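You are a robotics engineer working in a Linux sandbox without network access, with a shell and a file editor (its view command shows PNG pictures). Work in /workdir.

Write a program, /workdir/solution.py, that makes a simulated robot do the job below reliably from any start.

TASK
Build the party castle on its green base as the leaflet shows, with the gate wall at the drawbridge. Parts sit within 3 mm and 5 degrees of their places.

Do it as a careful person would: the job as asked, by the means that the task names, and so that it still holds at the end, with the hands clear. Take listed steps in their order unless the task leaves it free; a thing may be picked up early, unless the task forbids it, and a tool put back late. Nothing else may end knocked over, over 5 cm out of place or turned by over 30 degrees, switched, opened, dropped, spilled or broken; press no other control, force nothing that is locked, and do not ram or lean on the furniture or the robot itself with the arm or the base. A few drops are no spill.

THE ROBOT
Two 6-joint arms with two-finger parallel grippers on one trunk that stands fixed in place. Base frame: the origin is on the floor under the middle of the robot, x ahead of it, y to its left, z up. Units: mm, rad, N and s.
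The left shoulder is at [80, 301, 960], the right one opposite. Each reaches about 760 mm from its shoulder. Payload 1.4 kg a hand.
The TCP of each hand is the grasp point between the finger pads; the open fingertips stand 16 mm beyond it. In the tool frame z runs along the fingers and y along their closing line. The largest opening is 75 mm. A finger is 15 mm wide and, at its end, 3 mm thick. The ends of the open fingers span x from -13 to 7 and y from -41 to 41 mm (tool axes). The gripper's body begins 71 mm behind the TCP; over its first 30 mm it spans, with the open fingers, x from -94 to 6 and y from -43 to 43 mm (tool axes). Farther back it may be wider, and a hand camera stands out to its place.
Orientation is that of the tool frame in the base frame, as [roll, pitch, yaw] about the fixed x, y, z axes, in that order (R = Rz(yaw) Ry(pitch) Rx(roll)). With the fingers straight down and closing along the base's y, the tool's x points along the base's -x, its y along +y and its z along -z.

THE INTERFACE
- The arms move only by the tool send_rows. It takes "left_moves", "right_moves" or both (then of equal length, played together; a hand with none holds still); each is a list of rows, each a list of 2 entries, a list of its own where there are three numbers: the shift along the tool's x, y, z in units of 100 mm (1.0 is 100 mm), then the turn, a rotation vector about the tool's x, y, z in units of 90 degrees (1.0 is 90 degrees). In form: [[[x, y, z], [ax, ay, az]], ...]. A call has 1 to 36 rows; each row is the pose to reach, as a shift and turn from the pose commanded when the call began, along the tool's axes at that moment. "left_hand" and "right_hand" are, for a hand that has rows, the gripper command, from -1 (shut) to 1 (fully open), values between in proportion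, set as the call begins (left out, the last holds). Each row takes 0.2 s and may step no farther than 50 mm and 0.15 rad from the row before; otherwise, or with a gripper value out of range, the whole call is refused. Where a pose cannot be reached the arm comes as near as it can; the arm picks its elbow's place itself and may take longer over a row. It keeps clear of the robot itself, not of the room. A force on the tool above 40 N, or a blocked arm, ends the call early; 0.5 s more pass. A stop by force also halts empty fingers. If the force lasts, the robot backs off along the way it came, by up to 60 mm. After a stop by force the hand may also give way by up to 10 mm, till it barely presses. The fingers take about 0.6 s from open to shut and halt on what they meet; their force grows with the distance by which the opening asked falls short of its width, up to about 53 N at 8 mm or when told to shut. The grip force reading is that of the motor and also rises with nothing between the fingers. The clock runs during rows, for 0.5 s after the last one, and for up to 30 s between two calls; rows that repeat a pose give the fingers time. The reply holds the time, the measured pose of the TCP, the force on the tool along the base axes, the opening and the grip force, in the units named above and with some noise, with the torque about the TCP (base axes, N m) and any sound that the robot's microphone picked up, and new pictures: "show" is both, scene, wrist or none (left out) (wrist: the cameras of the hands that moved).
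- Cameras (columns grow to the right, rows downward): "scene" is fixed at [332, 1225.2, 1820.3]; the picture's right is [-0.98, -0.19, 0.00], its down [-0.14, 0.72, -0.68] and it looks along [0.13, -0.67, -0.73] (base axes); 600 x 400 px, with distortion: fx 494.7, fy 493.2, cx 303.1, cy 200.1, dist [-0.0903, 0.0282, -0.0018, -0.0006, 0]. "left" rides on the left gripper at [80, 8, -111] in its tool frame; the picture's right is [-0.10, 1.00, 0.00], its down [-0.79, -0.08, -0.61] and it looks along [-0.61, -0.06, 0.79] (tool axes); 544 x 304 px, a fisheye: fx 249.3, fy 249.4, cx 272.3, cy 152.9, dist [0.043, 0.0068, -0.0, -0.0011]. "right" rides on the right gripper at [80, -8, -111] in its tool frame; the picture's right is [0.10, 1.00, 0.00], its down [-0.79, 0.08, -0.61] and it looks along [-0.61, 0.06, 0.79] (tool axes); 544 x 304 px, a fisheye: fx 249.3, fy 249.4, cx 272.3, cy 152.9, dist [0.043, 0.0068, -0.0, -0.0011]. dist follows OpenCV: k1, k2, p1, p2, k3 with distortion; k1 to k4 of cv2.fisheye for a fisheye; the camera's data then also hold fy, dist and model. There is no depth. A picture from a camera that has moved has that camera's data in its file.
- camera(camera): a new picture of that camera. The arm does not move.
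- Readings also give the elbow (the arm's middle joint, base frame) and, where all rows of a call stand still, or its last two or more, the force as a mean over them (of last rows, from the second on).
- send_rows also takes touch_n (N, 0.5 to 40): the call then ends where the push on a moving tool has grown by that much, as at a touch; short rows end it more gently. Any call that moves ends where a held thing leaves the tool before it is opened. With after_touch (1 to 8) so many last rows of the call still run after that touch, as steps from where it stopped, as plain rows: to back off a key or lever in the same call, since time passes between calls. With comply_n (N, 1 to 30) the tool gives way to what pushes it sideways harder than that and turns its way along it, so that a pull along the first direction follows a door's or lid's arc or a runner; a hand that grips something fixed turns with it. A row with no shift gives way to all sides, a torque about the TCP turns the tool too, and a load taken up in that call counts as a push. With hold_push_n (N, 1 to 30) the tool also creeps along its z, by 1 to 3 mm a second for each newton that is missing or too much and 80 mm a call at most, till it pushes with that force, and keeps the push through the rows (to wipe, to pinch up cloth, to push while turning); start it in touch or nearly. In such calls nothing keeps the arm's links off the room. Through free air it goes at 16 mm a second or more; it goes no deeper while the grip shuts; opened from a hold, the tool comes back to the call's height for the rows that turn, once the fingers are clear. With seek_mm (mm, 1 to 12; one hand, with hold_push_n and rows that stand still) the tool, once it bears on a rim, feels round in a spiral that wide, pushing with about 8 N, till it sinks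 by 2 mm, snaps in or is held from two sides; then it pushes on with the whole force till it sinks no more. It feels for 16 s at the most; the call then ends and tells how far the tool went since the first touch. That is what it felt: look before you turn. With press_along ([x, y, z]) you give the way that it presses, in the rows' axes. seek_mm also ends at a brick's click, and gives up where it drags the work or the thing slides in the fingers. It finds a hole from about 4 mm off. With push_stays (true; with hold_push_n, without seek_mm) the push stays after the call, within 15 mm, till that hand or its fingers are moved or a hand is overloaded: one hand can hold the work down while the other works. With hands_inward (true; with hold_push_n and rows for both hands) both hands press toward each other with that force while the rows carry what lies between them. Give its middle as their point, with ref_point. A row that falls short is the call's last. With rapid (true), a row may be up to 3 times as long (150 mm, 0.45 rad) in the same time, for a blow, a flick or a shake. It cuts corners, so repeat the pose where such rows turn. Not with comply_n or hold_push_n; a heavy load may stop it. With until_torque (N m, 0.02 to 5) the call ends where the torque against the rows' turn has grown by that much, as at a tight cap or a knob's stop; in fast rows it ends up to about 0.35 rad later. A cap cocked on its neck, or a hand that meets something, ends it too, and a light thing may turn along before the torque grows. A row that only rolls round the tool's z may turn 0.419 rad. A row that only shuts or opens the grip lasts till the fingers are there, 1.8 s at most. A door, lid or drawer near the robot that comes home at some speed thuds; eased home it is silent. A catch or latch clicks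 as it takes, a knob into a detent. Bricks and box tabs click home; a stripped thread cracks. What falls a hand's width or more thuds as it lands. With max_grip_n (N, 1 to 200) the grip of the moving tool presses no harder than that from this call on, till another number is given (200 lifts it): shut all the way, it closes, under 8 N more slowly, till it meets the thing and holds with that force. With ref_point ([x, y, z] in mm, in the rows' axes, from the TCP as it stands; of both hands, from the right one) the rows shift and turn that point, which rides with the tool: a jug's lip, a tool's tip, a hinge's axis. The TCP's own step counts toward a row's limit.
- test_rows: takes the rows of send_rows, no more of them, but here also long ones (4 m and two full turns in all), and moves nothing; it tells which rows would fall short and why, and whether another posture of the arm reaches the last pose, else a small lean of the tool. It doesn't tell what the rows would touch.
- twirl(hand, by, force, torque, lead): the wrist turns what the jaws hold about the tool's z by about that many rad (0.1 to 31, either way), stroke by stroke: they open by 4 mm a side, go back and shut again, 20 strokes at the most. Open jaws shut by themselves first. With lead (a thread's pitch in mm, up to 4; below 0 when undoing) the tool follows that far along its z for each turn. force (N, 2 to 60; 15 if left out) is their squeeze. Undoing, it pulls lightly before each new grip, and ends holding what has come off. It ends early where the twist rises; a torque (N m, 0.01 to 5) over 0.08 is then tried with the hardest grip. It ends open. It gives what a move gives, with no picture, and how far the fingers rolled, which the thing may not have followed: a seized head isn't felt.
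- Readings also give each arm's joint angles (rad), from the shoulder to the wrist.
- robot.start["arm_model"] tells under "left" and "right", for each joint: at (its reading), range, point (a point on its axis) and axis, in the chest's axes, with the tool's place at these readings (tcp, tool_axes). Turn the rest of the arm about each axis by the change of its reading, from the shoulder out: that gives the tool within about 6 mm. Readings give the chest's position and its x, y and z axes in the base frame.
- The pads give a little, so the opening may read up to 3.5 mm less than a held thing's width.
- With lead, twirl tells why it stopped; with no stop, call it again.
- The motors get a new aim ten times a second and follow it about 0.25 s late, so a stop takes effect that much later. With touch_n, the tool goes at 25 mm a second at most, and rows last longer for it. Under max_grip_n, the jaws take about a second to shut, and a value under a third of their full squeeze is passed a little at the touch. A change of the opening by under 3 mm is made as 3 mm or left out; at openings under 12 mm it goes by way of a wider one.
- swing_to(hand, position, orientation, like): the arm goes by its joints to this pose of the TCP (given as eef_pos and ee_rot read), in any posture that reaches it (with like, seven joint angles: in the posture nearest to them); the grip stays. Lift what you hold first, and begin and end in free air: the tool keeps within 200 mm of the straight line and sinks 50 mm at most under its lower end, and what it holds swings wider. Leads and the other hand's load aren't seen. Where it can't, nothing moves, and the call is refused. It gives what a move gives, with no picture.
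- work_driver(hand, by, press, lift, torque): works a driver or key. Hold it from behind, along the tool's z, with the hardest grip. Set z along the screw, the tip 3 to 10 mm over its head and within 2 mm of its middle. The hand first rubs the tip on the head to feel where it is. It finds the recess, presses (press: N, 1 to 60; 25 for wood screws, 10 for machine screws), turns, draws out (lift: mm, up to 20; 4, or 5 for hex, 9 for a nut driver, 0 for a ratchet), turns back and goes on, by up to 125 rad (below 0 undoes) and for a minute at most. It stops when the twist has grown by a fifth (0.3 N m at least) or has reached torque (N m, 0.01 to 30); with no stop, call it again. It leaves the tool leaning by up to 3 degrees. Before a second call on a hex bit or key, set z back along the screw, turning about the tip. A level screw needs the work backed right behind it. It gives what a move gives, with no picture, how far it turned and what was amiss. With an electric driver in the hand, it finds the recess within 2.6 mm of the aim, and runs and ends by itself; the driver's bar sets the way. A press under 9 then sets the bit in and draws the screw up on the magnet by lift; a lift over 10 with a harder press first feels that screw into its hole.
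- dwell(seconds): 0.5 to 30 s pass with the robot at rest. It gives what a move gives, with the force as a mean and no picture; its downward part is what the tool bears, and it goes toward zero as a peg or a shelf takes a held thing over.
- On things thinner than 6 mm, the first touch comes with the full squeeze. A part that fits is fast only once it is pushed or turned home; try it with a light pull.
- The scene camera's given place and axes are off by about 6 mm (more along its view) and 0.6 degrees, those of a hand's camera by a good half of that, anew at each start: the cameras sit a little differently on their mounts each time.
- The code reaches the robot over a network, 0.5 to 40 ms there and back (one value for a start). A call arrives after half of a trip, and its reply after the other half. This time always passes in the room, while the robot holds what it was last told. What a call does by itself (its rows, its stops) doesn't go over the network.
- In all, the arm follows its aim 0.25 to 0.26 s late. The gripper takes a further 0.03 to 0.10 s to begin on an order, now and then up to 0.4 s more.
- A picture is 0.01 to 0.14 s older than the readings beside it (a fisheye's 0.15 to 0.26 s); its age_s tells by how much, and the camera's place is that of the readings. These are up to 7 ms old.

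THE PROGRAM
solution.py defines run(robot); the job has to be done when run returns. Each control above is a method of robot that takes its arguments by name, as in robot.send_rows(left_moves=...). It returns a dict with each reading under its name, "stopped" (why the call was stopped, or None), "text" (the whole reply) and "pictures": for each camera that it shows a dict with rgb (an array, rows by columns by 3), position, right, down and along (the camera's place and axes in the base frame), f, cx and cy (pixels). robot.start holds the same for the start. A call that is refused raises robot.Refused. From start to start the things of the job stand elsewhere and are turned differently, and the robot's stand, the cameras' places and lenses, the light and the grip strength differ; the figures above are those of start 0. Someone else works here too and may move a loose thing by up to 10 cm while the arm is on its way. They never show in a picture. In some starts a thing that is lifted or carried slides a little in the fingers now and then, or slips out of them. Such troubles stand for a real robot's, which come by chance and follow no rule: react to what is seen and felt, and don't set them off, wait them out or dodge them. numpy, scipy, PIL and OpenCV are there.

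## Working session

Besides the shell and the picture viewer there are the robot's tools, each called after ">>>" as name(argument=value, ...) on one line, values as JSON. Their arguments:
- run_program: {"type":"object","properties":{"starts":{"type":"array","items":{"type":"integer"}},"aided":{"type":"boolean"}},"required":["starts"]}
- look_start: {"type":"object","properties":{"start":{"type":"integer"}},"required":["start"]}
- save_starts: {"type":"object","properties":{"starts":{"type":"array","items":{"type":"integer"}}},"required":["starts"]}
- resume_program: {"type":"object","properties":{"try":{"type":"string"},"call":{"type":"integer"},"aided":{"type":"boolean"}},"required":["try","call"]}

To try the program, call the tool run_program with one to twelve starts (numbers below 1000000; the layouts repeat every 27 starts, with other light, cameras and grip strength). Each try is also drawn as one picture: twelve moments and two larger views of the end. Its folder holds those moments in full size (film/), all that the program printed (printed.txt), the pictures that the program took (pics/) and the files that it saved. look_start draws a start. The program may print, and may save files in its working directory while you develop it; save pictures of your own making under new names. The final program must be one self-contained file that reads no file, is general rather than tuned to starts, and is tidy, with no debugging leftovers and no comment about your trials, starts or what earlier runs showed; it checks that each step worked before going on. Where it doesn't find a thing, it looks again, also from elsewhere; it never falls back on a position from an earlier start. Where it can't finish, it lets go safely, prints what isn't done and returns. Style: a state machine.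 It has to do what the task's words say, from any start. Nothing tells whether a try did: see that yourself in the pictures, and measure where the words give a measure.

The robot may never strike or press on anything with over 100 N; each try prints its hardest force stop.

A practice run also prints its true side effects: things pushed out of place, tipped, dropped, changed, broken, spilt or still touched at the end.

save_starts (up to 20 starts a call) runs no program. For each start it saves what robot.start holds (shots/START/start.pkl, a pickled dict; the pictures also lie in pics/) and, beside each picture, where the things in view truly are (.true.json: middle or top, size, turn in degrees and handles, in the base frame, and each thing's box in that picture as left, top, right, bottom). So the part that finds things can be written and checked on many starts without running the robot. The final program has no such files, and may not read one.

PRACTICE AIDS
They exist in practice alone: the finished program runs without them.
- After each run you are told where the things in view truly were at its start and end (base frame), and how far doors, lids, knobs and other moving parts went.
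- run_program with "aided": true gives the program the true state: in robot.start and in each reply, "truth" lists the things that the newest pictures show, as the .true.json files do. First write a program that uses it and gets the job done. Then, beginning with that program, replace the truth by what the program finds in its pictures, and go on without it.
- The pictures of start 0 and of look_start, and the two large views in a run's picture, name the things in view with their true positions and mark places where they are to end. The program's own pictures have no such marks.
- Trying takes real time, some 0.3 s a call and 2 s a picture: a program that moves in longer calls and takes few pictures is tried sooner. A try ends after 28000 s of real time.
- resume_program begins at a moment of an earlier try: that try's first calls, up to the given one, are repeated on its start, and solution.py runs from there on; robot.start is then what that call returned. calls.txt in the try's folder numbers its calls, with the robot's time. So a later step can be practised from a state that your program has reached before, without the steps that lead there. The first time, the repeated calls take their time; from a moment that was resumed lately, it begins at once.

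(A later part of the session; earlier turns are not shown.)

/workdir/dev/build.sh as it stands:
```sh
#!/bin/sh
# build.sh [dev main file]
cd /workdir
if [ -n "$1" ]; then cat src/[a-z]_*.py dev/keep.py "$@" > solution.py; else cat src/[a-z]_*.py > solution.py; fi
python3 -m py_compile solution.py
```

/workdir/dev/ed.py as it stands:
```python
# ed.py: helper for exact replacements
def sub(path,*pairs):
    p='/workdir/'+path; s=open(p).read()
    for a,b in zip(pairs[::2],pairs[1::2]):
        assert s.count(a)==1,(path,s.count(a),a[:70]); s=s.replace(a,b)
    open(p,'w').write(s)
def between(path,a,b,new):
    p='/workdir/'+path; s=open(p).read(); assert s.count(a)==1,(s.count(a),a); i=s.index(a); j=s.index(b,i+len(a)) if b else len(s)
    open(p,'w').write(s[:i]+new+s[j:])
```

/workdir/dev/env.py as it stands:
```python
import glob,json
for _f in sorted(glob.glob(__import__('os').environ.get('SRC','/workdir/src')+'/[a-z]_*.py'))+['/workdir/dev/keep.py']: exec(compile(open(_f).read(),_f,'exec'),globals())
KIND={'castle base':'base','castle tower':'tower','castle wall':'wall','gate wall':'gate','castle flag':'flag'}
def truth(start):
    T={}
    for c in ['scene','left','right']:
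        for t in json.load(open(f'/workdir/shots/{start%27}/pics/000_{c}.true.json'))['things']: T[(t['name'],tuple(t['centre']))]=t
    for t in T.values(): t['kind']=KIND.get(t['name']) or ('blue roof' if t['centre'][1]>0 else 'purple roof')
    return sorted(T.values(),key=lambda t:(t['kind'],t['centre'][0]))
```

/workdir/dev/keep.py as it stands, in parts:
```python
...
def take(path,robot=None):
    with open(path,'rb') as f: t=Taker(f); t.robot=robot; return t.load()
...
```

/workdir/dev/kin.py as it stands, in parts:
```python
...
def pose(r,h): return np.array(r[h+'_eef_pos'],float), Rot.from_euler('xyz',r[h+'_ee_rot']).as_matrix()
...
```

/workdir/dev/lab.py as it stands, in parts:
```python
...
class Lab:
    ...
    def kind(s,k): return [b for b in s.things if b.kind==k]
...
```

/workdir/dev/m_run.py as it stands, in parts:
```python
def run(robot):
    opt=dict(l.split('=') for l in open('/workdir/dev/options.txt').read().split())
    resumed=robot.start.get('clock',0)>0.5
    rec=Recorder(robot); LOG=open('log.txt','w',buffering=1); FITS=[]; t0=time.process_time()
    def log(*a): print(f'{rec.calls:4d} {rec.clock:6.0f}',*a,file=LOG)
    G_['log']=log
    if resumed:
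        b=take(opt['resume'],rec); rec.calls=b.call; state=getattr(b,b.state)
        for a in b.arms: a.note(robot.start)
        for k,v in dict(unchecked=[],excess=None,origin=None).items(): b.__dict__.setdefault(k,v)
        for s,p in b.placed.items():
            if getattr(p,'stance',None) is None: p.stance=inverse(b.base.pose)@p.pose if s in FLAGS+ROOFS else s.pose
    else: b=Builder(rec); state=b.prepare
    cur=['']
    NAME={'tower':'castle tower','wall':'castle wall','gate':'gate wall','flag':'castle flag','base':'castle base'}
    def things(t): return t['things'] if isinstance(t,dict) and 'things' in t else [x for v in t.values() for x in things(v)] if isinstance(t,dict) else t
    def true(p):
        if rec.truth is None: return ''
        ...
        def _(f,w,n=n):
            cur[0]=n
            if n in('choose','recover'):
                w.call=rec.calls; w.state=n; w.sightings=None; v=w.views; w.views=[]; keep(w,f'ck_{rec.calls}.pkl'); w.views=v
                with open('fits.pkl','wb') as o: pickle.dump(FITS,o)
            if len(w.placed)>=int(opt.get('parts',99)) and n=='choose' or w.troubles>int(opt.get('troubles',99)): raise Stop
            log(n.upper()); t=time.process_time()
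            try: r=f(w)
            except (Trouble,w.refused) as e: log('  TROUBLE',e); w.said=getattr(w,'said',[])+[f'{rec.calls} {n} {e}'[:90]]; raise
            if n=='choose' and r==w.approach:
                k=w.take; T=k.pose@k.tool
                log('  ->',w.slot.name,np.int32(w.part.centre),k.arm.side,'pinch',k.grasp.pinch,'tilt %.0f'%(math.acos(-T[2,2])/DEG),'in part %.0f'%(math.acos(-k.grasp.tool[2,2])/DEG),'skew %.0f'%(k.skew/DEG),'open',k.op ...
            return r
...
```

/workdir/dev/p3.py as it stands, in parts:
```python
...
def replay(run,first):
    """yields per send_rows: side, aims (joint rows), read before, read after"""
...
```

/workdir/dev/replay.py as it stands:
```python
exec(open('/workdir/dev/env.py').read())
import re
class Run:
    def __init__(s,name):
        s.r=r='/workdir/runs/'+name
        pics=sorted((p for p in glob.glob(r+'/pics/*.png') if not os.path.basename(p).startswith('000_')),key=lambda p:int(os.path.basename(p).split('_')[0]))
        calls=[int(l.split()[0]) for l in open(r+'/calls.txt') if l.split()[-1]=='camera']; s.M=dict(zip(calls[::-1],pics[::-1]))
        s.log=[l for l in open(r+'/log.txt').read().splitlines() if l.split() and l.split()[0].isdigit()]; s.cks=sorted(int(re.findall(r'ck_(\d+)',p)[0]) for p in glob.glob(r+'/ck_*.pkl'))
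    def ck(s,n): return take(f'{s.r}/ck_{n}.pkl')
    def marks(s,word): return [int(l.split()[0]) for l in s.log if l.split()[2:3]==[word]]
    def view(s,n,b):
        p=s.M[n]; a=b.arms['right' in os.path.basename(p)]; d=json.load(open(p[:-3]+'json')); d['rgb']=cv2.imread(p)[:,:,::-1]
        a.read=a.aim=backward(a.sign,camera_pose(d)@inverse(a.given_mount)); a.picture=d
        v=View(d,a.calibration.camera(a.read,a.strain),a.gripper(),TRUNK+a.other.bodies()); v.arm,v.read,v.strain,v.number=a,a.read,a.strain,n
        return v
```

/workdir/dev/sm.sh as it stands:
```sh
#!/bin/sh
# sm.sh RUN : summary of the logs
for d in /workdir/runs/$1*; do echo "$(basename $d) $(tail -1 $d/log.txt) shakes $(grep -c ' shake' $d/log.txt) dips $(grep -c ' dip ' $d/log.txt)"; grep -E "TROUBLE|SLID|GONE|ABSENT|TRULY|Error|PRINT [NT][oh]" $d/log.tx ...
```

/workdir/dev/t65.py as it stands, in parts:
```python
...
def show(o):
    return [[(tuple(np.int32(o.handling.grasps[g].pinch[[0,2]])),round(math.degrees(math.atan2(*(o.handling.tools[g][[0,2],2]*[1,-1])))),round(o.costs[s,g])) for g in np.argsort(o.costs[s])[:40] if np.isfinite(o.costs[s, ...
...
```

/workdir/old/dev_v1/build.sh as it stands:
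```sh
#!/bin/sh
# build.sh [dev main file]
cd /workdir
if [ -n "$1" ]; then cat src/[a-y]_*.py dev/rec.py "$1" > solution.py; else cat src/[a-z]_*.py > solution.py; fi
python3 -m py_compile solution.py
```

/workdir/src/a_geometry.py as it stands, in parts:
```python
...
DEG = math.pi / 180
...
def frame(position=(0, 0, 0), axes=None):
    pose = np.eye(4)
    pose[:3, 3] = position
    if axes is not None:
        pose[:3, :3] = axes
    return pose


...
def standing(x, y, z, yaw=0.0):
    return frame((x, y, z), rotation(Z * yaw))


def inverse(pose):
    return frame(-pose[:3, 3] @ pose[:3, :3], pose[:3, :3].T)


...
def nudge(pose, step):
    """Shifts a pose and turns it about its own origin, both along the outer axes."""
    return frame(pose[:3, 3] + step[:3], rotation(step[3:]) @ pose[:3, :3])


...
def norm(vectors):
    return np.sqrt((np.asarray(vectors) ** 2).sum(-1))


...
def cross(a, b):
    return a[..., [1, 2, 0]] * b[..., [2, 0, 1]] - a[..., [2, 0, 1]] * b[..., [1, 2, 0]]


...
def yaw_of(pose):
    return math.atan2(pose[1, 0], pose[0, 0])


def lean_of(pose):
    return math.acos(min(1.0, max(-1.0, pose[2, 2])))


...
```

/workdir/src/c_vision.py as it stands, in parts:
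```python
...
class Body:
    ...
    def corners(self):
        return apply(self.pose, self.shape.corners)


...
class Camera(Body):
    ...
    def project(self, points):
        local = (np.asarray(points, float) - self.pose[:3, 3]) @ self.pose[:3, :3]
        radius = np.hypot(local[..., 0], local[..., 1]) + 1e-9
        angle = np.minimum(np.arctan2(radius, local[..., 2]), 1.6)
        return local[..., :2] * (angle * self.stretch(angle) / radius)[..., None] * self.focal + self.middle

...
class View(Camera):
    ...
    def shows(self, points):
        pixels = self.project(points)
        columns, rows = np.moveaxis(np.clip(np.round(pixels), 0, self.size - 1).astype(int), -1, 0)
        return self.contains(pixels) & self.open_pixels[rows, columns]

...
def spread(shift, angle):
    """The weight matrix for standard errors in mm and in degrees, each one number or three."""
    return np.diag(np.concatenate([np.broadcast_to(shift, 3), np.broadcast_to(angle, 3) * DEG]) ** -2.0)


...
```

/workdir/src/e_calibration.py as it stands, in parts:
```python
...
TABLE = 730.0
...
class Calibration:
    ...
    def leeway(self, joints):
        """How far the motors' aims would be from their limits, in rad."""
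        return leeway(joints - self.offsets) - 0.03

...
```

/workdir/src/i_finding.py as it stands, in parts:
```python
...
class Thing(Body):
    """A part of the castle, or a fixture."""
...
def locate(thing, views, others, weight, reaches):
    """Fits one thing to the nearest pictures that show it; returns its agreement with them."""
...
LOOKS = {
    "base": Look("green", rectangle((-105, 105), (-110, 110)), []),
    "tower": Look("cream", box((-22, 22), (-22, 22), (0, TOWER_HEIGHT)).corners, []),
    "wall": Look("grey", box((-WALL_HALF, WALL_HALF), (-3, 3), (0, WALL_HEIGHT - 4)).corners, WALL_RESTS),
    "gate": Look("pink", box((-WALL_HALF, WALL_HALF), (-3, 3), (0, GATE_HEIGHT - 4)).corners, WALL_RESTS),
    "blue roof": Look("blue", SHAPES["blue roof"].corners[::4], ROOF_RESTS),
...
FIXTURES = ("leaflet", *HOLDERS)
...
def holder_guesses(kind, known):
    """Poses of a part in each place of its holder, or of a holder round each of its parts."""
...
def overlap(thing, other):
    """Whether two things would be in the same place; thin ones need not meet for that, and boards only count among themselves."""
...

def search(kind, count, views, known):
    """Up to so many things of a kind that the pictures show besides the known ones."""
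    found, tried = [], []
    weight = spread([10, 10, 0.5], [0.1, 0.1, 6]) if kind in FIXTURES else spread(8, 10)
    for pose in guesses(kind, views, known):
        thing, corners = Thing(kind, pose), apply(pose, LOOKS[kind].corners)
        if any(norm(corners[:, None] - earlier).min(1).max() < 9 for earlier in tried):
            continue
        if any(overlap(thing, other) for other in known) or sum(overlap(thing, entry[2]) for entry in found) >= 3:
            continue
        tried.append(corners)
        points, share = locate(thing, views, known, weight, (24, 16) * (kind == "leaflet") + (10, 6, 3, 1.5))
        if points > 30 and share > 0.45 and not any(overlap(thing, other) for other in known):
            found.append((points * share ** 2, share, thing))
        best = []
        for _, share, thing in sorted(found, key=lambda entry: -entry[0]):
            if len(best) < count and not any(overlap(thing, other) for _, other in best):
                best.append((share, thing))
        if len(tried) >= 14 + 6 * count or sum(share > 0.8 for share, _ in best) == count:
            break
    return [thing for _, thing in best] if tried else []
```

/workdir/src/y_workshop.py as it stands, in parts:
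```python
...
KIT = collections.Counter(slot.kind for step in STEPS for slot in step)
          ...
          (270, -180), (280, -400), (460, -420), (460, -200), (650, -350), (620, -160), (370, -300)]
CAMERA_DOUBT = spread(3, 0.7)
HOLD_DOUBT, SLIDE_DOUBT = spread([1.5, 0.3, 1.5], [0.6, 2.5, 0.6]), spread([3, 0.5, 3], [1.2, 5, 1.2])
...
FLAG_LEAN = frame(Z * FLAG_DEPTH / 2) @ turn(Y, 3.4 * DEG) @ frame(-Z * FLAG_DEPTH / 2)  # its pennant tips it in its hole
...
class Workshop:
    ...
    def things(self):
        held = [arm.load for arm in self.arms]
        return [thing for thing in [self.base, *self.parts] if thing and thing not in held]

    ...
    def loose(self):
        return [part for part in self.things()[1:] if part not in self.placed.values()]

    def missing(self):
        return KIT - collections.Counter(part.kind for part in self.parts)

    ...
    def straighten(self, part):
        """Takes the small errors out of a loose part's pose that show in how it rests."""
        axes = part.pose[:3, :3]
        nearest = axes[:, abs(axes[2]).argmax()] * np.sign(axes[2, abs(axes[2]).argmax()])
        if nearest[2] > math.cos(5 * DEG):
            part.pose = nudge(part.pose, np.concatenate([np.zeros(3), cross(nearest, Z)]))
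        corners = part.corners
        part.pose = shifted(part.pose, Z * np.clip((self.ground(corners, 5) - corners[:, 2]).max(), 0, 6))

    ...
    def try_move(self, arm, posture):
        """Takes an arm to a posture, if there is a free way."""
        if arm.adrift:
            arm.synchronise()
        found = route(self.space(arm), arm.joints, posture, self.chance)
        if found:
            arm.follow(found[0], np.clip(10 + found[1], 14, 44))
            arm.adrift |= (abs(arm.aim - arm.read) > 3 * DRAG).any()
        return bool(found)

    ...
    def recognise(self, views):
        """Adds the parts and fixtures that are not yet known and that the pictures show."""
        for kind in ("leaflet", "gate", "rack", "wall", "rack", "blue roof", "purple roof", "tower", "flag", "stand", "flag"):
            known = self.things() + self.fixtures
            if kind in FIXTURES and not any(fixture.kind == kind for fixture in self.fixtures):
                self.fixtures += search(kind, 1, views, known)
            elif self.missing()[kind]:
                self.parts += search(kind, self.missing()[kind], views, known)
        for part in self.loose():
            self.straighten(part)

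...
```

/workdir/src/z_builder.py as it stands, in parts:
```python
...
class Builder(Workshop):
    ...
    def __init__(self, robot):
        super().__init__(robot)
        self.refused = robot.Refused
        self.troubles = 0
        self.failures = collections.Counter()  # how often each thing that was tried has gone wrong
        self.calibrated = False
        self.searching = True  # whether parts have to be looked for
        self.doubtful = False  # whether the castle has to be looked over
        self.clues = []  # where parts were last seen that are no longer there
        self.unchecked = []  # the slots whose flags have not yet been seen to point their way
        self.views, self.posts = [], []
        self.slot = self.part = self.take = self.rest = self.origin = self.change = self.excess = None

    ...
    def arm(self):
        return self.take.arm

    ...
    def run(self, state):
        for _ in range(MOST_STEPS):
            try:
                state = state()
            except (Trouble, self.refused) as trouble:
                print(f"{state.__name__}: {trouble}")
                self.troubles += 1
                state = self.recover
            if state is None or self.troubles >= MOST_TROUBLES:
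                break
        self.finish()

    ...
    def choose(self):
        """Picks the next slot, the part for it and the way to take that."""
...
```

```bash
cd /workdir; cat > /tmp/e1.py <<'EOF'
exec(open('dev/ed.py').read())
sub('src/y_workshop.py',
'''        axes = part.pose[:3, :3]
        nearest''','''        axes, doubt = ((part.pose @ inverse(FLAG_LEAN))[:3, :3], 12) if part.kind == "flag" else (part.pose[:3, :3], 5)
        nearest''',
'''        if nearest[2] > math.cos(5 * DEG):
            part.pose = nudge(part.pose, np.concatenate([np.zeros(3), cross(nearest, Z)]))
''','''        if nearest[2] > math.cos(doubt * DEG):
            middle = np.mean(LOOKS[part.kind].corners, 0)
            part.pose = nudge(part.pose @ frame(middle), np.concatenate([np.zeros(3), cross(nearest, Z)])) @ frame(-middle)
''',
'''        """Takes an arm to a posture, if there is a free way."""
''','''        """Takes an arm to a posture, if that is within its reach and there is a free way."""
        if arm.calibration.leeway(posture) < -0.1:
            return False
''')
sub('src/z_builder.py',
'''        self.refused = robot.Refused
''','''        self.setbacks = (Trouble, robot.Refused, ValueError)  # the last comes of readings that make no sense
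''',
'''            except (Trouble, self.refused) as trouble:
                print(f"{state''','''            except self.setbacks as trouble:
                print(f"{state''',
'''            except (Trouble, self.refused) as trouble:
                print(f"finish''','''            except self.setbacks as trouble:
                print(f"finish''')
sub('dev/m_run.py',
"except (Trouble,w.refused) as e: log('  TROUBLE',e);","except w.setbacks as e: log('  TROUBLE',e,traceback.format_exc() if isinstance(e,ValueError) else '');",
"for k,v in dict(unchecked=[],excess=None,origin=None).items(): b.__dict__.setdefault(k,v)","b.setbacks=(Trouble,robot.Refused,ValueError)")
EOF
python3 /tmp/e1.py; cat dev/keep.py | head -30; grep -n "def leeway" -A3 src/e_calibration.py; grep -n "def nudge" -A6 src/a_geometry.py
```

```text
# dev only
import pickle, time, os, glob, io, sys, traceback
np.set_printoptions(precision=2, suppress=True, linewidth=220)
G_=globals()
def fmt(d): return np.round(d*[1,1,1,1/DEG,1/DEG,1/DEG],1)
class Recorder:
    def __init__(s, robot, first=0):
        s.robot=robot; s.Refused=robot.Refused; s.start=robot.start; s.calls=first; s.pics=collections.Counter(); s.clock=0; s.log=[]
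    truth=scene=None; watch=staticmethod(lambda t:0)
    def __getattr__(s,name):
        def call(**kw):
            s.calls+=1
            if s.scene and name=='send_rows': kw['show']='scene'
            r=getattr(s.robot,name)(**kw)
            if s.scene and name=='send_rows': s.scene(r,kw); r['pictures']={}
            s.clock=r.get('clock',s.clock); s.last=r
            if r.get('truth') is not None and name=='camera': s.truth=r['truth']; s.watch(r['truth'])
            for h,p in r.get('pictures',{}).items(): s.pics[h]+=1; p['number']=s.calls
            return r
        return call
class Keeper(pickle.Pickler):
    def persistent_id(s,o):
        if isinstance(o,type) and G_.get(o.__name__) is o and o.__module__==Recorder.__module__: return ('class',o.__name__)
        if isinstance(o,Recorder): return ('robot',)
        if isinstance(o,Slot): return ('slot',o.name)
        if o is s.refused: return ('refused',)
        if isinstance(o,Shape):
            for k,v in SHAPES.items():
35:    def leeway(self, joints):
36-        """How far the motors' aims would be from their limits, in rad."""
37-        return leeway(joints - self.offsets) - 0.03
38-
59:def nudge(pose, step):
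60-    """Shifts a pose and turns it about its own origin, both along the outer axes."""
61-    return frame(pose[:3, 3] + step[:3], rotation(step[3:]) @ pose[:3, :3])
62-
63-
64-def difference(pose, other):
65-    """The step that nudges `other` into `pose`."""
```

```bash
cd /workdir; sed -n 30,60p dev/keep.py | grep -n refused
```

```text
12:        if p[0]=='refused': return getattr(s.robot,'Refused',KeyError)
22:    with open(path,'wb') as f: k=Keeper(f); k.refused=getattr(o,'refused',k); k.dump(o)
```

```bash
cd /workdir; sed -i "s/k.refused=getattr(o,'refused',k)/k.refused=getattr(o,'setbacks',[k,getattr(o,'refused',k)])[1]/" dev/keep.py; dev/build.sh dev/m_run.py; python3 - <<'EOF'
exec(open('/workdir/dev/replay.py').read())
R=Run('055_start260'); b=R.ck(805)
for p in b.loose():
    b.straighten(p); print(p.kind,np.int32(p.centre),np.round((standing(0,0,0,yaw_of(p.pose))[:3,:3].T@p.pose[:3,2])[:2]/DEG,1))
print(b.choose().__name__, b.take.skew, np.int32(b.part.centre), b.try_move(b.arm,np.full(6,np.nan)))
b=R.ck(R.cks[0])
for p in b.loose():
    c=p.centre; b.straighten(p); print(p.kind[:5],np.round(p.centre-c,1),round(lean_of(p.pose)/DEG),end='; ')
EOF
```

```text
flag [553 353 770] [ 3.4 -0. ]
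flag [613 351 771] [ 3.4 -0. ]
flag [ 732 -400  769] [ 3.4 -0. ]
approach 0.6981317007977318 [613 351 771] False
gate [0. 0. 0.] 0; wall [ 0. -0.  0.] 0; wall [-0.  0.  0.] 0; wall [0. 0. 0.] 0; blue  [-0. -0.  0.] 0; blue  [ 0. -0.  0.] 0; purpl [ 0.  0. -0.] 0; purpl [-0.  0.  0.] 0; tower [0. 0. 0.] 0; tower [0. 0. 0.] 0; tower [ 0. -0.  0.] 0; tower [-0.  0.  0.] 90; flag [ 0.   1.2 -0.2] 3; flag [ 0.   1.2 -0.2] 3; flag [-2.3 -1.2 -0. ] 3; flag [ 2.5 -1.8 -0.6] 3; 
```

```bash
cd /workdir; grep -E "found" runs/055_start260/log.txt | sed 's/  */ /g' | cut -c1-520; cat > dev/t87.py <<'EOF'
exec(open('/workdir/dev/replay.py').read())
R=Run(sys.argv[1]); b=R.ck(R.cks[0]); V=[]
for n in sorted(R.M):
    if n<=R.cks[0]:
        a=b.arms['right' in os.path.basename(R.M[n])]; a.opening=0 if n>R.marks('TAKE_STOCK')[0] else 75; a.other.read=a.other.aim=a.other.parked
        V.append(R.view(n,b))
V=V[1:]
known=[t for t in b.things()+b.fixtures if t.kind!='flag']
ims=[]
for p in [q for q in b.parts if q.kind=='flag']+[Thing('flag',g) for g in holder_guesses('flag',known)]:
    t=Thing('flag',p.pose); r=locate(t,V,known,spread(8,10),(10,6,3,1.5)); print(np.int32(p.centre),np.int32(t.centre),round(lean_of(t.pose)/DEG),np.round(r,2))
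for c in eval(sys.argv[2]):
    for v in sorted((v for v in V if v.shows(np.array([c],float))[0]),key=lambda v:norm(v.pose[:3,3]-c))[:4]:
        u=v.project(np.array([c],float))[0]; ims.append(cv2.resize(cv2.getRectSubPix(cv2.imread(R.M[v.number]),(100,100),tuple(map(float,u))),None,fx=3.5,fy=3.5,interpolation=cv2.INTER_CUBIC))
    while len(ims)%4: ims.append(0*ims[0])
cv2.imwrite('/workdir/viz/a.png',np.vstack([np.hstack(ims[i:i+4]) for i in range(0,len(ims),4)]))
EOF
python3 dev/t87.py 055_start260 "[(732,-400,775),(430,352,775)]"
```

```text
 98 197 found gate[ 503 -128 778]L0 wall[621 -91 770]L0 wall[ 562 -109 770]L0 wall[ 443 -147 770]L0 blue roof[385 456 766]L0 blue roof[415 573 766]L0 purple roof[ 614 -275 766]L0 purple roof[ 421 -232 766]L0 tower[722 582 785]L0 tower[653 641 785]L0 tower[597 462 794]L0 tower[579 674 752]L90 flag[553 352 771]L0 flag[491 352 771]L0 flag[615 352 771]L9 flag[ 729 -398 769]L6 [('leaflet', [777, 499]), ('rack', [549, -174]), ('stand', [522, 448])] missing {}
 found = route(self.space(arm), arm.joints, posture, self.chance)
[553 352 771] [552 352 769] 3 [397.2   0.8]
[491 352 771] [490 352 769] 3 [401.4    0.84]
[615 352 771] [613 353 768] 6 [434.8    0.73]
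[ 729 -398  769] [ 731 -395  769] 4 [367.8    0.45]
[429 352 768] [428 353 768] 3 [412.7    0.79]
[491 352 768] [490 353 769] 3 [401.8    0.84]
[553 352 768] [552 352 769] 3 [389.6    0.79]
[615 351 768] [613 353 768] 5 [449.5    0.76]
```

View /workdir/viz/a.png

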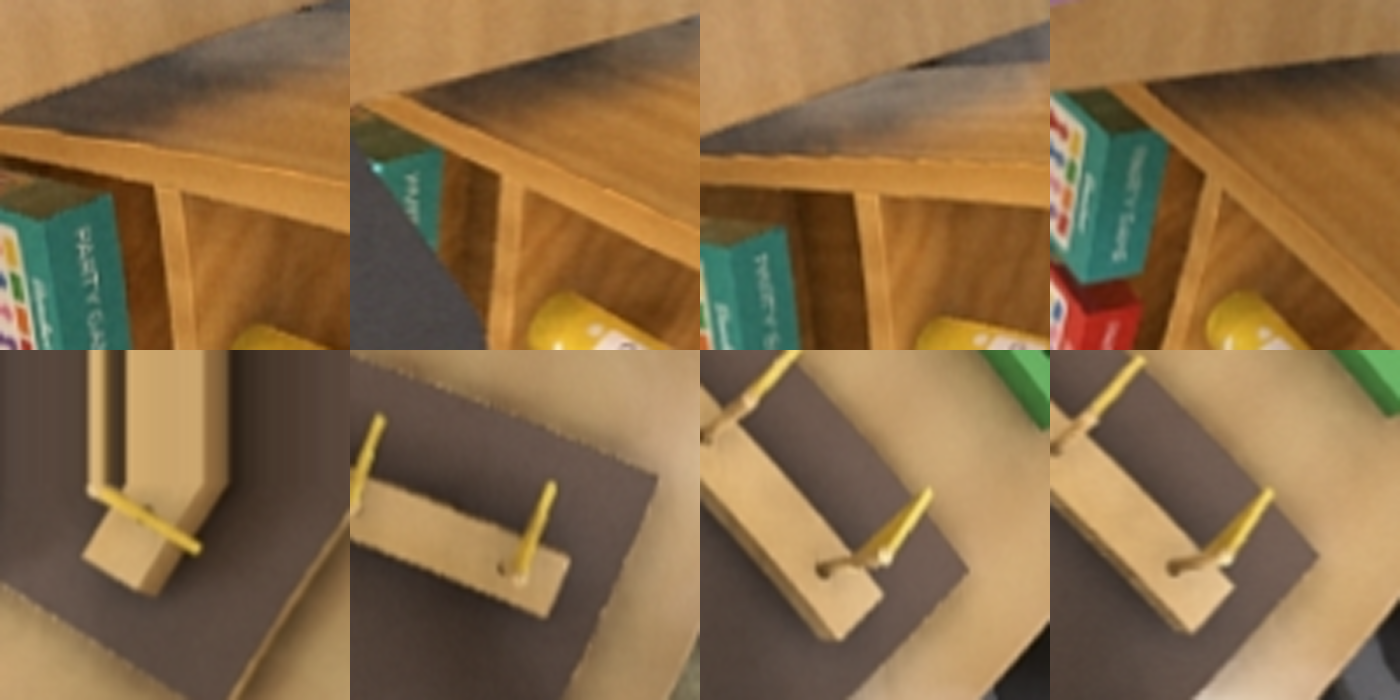

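```bash
cd /workdir; cat > /tmp/e1.py <<'EOF'
exec(open('dev/ed.py').read())
between('src/y_workshop.py','''        """Adds the parts and fixtures that are not yet known and that the pictures show."""''','        for part in self.loose():',
'''        """Adds the parts and fixtures that are not yet known and that the pictures show: first the parts that show clearly."""
        kinds = ("leaflet", "gate", "rack", "wall", "blue roof", "purple roof", "tower", "flag", "stand")
        for least, kind in itertools.product((0.62, FAINT), kinds):
            known = self.things() + self.fixtures
            if kind in FIXTURES and not any(fixture.kind == kind for fixture in self.fixtures):
                self.fixtures += search(kind, 1, views, known, FAINT)
            elif self.missing()[kind]:
                self.parts += search(kind, self.missing()[kind], views, known, least)
''')
sub('src/y_workshop.py','CAMERA_DOUBT = ','''FAINT = 0.45  # the least share of its edges that a thing has to show to count as found
CAMERA_DOUBT = ''')
sub('src/i_finding.py','def search(kind, count, views, known):','def search(kind, count, views, known, least):',
'that the pictures show besides the known ones."""','that the pictures show, with the `least` share of their edges, besides the known ones."""',
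'share > 0.45 and not','share > least and not')
EOF
python3 /tmp/e1.py; cat > dev/t88.py <<'EOF'
exec(open('/workdir/dev/replay.py').read())
# redo the first stock taking of runs
for d in sorted(glob.glob('/workdir/runs/'+sys.argv[1]+'*')):
    R=Run(os.path.basename(d)); b=R.ck(R.cks[0]); V=[]; old=b.parts; fx=b.fixtures
    for n in sorted(R.M):
        if n<=R.cks[0]:
            a=b.arms['right' in os.path.basename(R.M[n])]; a.opening=0 if n>R.marks('TAKE_STOCK')[0] else 75; a.other.read=a.other.aim=a.other.parked
            V.append(R.view(n,b))
    b.parts=[]; b.fixtures=[]; t=time.time(); b.recognise(V[1:])
    odd=lambda A,B:[(p.kind,np.int32(p.centre).tolist()) for p in A if min([norm(p.centre-q.centre) for q in B if q.kind==p.kind]+[99])>7]
    print(os.path.basename(d),dict(b.missing()),'new',odd(b.parts+b.fixtures,old+fx),'lost',odd(old+fx,b.parts+b.fixtures),'%.0fs'%(time.time()-t),flush=True)
EOF
timeout 560 python3 dev/t88.py "05[45]"
```

```text
054_start243 {} new [] lost [] 23s
054_start244 {} new [] lost [] 19s
054_start245 {} new [] lost [] 20s
054_start246 {} new [] lost [] 19s
054_start249 {} new [('purple roof', [541, -328, 747]), ('flag', [587, 255, 769])] lost [('purple roof', [536, -338, 767]), ('flag', [676, -500, 768])] 16s
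054_start251 {} new [] lost [] 14s
054_start252 {} new [] lost [] 15s
054_start257 {} new [] lost [] 15s
054_start258 {} new [('purple roof', [244, -352, 766])] lost [('purple roof', [249, -350, 771])] 22s
054_start260 {} new [] lost [] 19s
054_start263 {} new [] lost [] 13s
054_start269 {} new [] lost [] 20s
055_start249 {} new [('purple roof', [536, -338, 766]), ('flag', [528, 250, 769])] lost [('purple roof', [543, -348, 744]), ('flag', [525, 243, 771])] 16s
055_start260 {} new [('flag', [428, 353, 769])] lost [('flag', [729, -398, 769])] 22s
```

```bash
cd /workdir; cat > dev/t89.py <<'EOF'
exec(open('/workdir/dev/replay.py').read())
R=Run(sys.argv[1]); b=R.ck(R.cks[0]); V=[]; kind=sys.argv[2]
for n in sorted(R.M):
    if n<=R.cks[0]:
        a=b.arms['right' in os.path.basename(R.M[n])]; a.opening=0 if n>R.marks('TAKE_STOCK')[0] else 75; a.other.read=a.other.aim=a.other.parked
        V.append(R.view(n,b))
l0=locate
def locate(t,*a):
    c=np.int32(t.centre); l=lean_of(t.pose)/DEG; r=l0(t,*a); print(c,round(l),'->',np.int32(t.centre),round(lean_of(t.pose)/DEG),np.round(r,2),'low %.0f'%(t.corners[:,2].min()-TABLE)); return r
f=search(kind,KIT[kind],V[1:],[t for t in b.things()+b.fixtures if t.kind!=kind],0.62); print([np.int32(t.centre) for t in f])
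EOF
python3 dev/t89.py 054_start249 "purple roof"; grep -E "found|GONE" runs/055_start249/log.txt | sed 's/  */ /g' | cut -c1-330
```

```text
[ 704 -333  757] 0 -> [ 707 -334  757] 2 [469.4    0.93] low -0
[ 694 -330  763] 15 -> [ 709 -335  756] 1 [524.4    0.93] low -1
[ 536 -330  752] 116 -> [ 541 -328  742] 139 [184.4   0.8] low -13
[array([ 709, -335,  756], dtype=int32), array([ 541, -328,  742], dtype=int32)]
 98 199 found gate[ 463 -201 778]L0 wall[ 524 -200 770]L0 wall[ 587 -199 770]L0 wall[ 400 -202 770]L0 blue roof[330 329 763]L16 blue roof[576 587 757]L0 purple roof[ 709 -337 757]L0 purple roof[ 543 -348 744]L134 tower[465 318 794]L0 tower[686 442 752]L90 tower[387 538 752]L90 tower[323 591 785]L0 flag[401 235 769]L0 flag[463 24
 726 1107 found purple roof[ 539 -338 771]L13 [('leaflet', [740, 444]), ('rack', [494, -257]), ('stand', [485, 342])] missing {}
```

```bash
cd /workdir; cat > /tmp/e1.py <<'EOF'
exec(open('dev/ed.py').read())
sub('src/i_finding.py','''        if points > 30 and share > least and not any(overlap(thing, other) for other in known):
''','''        sunk = TABLE - thing.corners[:, 2].min()
        if points > 30 and share > least and sunk < 8 and not any(overlap(thing, other) for other in known):
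''','''        if len(tried) >= 14 + 6 * count or sum(share > 0.8 for share, _ in best) == count:''',
'''        if len(tried) >= (2 + 2 * count if sum(share > 0.8 for share, _ in best) == count else 14 + 6 * count):''')
EOF
python3 /tmp/e1.py; timeout 570 python3 dev/t88.py "05[35]"; dev/build.sh dev/m_run.py
```

```text
053_start206 {} new [] lost [] 17s
053_start207 {} new [] lost [] 15s
053_start210 {} new [] lost [] 19s
053_start211 {} new [] lost [] 21s
053_start214 {} new [] lost [] 13s
053_start217 {} new [] lost [] 19s
053_start218 {} new [] lost [] 16s
053_start220 {} new [] lost [] 17s
053_start221 {} new [('blue roof', [387, 514, 765])] lost [('blue roof', [385, 523, 761])] 22s
053_start222 {} new [] lost [] 20s
053_start223 {} new [] lost [] 18s
053_start227 {} new [] lost [] 15s
055_start249 {} new [('purple roof', [536, -338, 766]), ('flag', [528, 250, 769])] lost [('purple roof', [543, -348, 744]), ('flag', [525, 243, 771])] 18s
055_start260 {} new [('flag', [428, 353, 769])] lost [('flag', [729, -398, 769])] 23s
```

>>> run_program(starts=[260,257], aided=true)

```text
start 260: the program ran to its end; ended at 1710 s after 1038 calls; force stops 0; side effects: none; picture: runs/056_start260/film.png
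truly, at the start (base frame, mm): castle base middle [502.0, 129.0, 739.0], turned -92.0 degrees; castle tower middle [585.0, 666.0, 752.0], turned -9.0 degrees; castle wall middle [558.0, -118.0, 770.0], turned -73.0 degrees; tower roof middle [421.0, 568.0, 766.0], turned 63.0 degrees; castle flag middle [432.0, 346.0, 769.0], turned -91.0 degrees; castle tower middle [600.0, 454.0, 794.0], turned -50.0 degrees; castle wall middle [439.0, -153.0, 770.0], turned -73.0 degrees; tower roof middle [416.0, -238.0, 766.0], turned -165.0 degrees; castle flag middle [494.0, 345.0, 769.0], turned -91.0 degrees; castle tower middle [726.0, 571.0, 785.0], turned -1.0 degrees; castle wall middle [617.0, -100.0, 770.0], turned -73.0 degrees; tower roof middle [607.0, -283.0, 766.0], turned 8.0 degrees; castle flag middle [556.0, 344.0, 769.0], turned -91.0 degrees; castle tower middle [658.0, 631.0, 785.0], turned 75.0 degrees; gate wall middle [498.0, -135.0, 778.0], turned -73.0 degrees; tower roof middle [389.0, 452.0, 766.0], turned 94.0 degrees
truly, at the end (base frame, mm): castle base middle [502.0, 129.0, 739.0], turned -92.0 degrees; castle tower middle [579.0, 195.0, 795.0], turned -92.0 degrees; castle wall middle [576.0, 125.0, 779.0], turned -92.0 degrees; tower roof middle [579.0, 195.0, 867.0], turned 5.0 degrees; castle flag middle [439.0, 184.0, 904.0], turned -92.0 degrees; castle tower middle [574.0, 55.0, 795.0], turned -92.0 degrees; castle wall middle [509.0, 198.0, 779.0], turned -2.0 degrees; tower roof middle [439.0, 201.0, 867.0], turned -172.0 degrees; castle flag middle [433.0, 44.0, 904.0], turned -91.0 degrees; castle tower middle [434.0, 61.0, 795.0], turned -3.0 degrees; castle wall middle [504.0, 58.0, 779.0], turned 177.0 degrees; tower roof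 middle [574.0, 56.0, 867.0], turned -35.0 degrees; castle flag middle [574.0, 39.0, 904.0], turned -91.0 degrees; castle tower middle [440.0, 201.0, 795.0], turned 88.0 degrees; gate wall middle [437.0, 132.0, 787.0], turned -92.0 degrees; tower roof middle [434.0, 61.0, 867.0], turned 54.0 degrees
16 placed

start 257: the program ran to its end; ended at 1416 s after 897 calls; force stops 0; side effects: none; picture: runs/056_start257/film.png
truly, at the start (base frame, mm): castle base middle [497.0, 42.0, 739.0], turned -146.0 degrees; castle tower middle [462.0, 568.0, 785.0], turned -72.0 degrees; castle wall middle [511.0, -205.0, 770.0], turned -90.0 degrees; tower roof middle [354.0, 489.0, 766.0], turned -127.0 degrees; castle flag middle [387.0, 263.0, 769.0], turned -90.0 degrees; castle tower middle [448.0, 440.0, 794.0], turned 78.0 degrees; castle wall middle [387.0, -205.0, 770.0], turned -90.0 degrees; tower roof middle [373.0, -317.0, 766.0], turned 98.0 degrees; castle flag middle [449.0, 263.0, 769.0], turned -90.0 degrees; castle tower middle [586.0, 521.0, 785.0], turned 100.0 degrees; castle wall middle [573.0, -205.0, 770.0], turned -90.0 degrees; tower roof middle [359.0, -410.0, 763.0], turned 109.0 degrees; castle flag middle [511.0, 263.0, 769.0], turned -90.0 degrees; castle tower middle [697.0, 339.0, 752.0], turned -84.0 degrees; gate wall middle [449.0, -205.0, 778.0], turned -90.0 degrees; tower roof middle [371.0, 342.0, 766.0], turned 8.0 degrees
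truly, at the end (base frame, mm): castle base middle [497.0, 42.0, 739.0], turned -146.0 degrees; castle tower middle [403.0, 58.0, 795.0], turned -146.0 degrees; castle wall middle [441.0, 0.0, 779.0], turned -56.0 degrees; tower roof middle [597.0, 19.0, 867.0], turned -126.0 degrees; castle flag middle [583.0, 10.0, 904.0], turned -145.0 degrees; castle tower middle [520.0, 136.0, 795.0], turned 34.0 degrees; castle wall middle [558.0, 78.0, 779.0], turned -56.0 degrees; tower roof middle [519.0, 136.0, 867.0], turned 89.0 degrees; castle flag middle [466.0, -68.0, 904.0], turned -145.0 degrees; castle tower middle [597.0, 19.0, 795.0], turned 34.0 degrees; castle wall middle [540.0, -19.0, 779.0], turned -146.0 degrees; tower roof middle [480.0, -58.0, 867.0], turned -108.0 degrees; castle flag middle [388.0, 49.0, 904.0], turned -146.0 degrees; castle tower middle [481.0, -58.0, 795.0], turned -146.0 degrees; gate wall middle [460.0, 96.0, 787.0], turned -146.0 degrees; tower roof middle [402.0, 58.0, 867.0], turned 12.0 degrees
16 placed
```

```bash
cd /workdir; dev/sm.sh 056 150 10
```

```text
056_start257  897   1416 END placed 16 troubles 0 cpu 143 shakes 53 dips 17
056_start260 1038   1710 END placed 16 troubles 0 cpu 158 shakes 48 dips 16
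 105 233 TRULY MOVED castle flag [618. 343. 769.]
 366 609 TRULY MOVED tower roof [ 407. -241. 765.]
 455 746 TRULY MOVED tower roof [ 599. -285. 766.]
 804 1240 SLID [-0.1 -4.6 -2.6 0.5 -0.5 -0.4] 37:46/80:98 3.9 true [ 0 -5 -1] L0 Y-1
```

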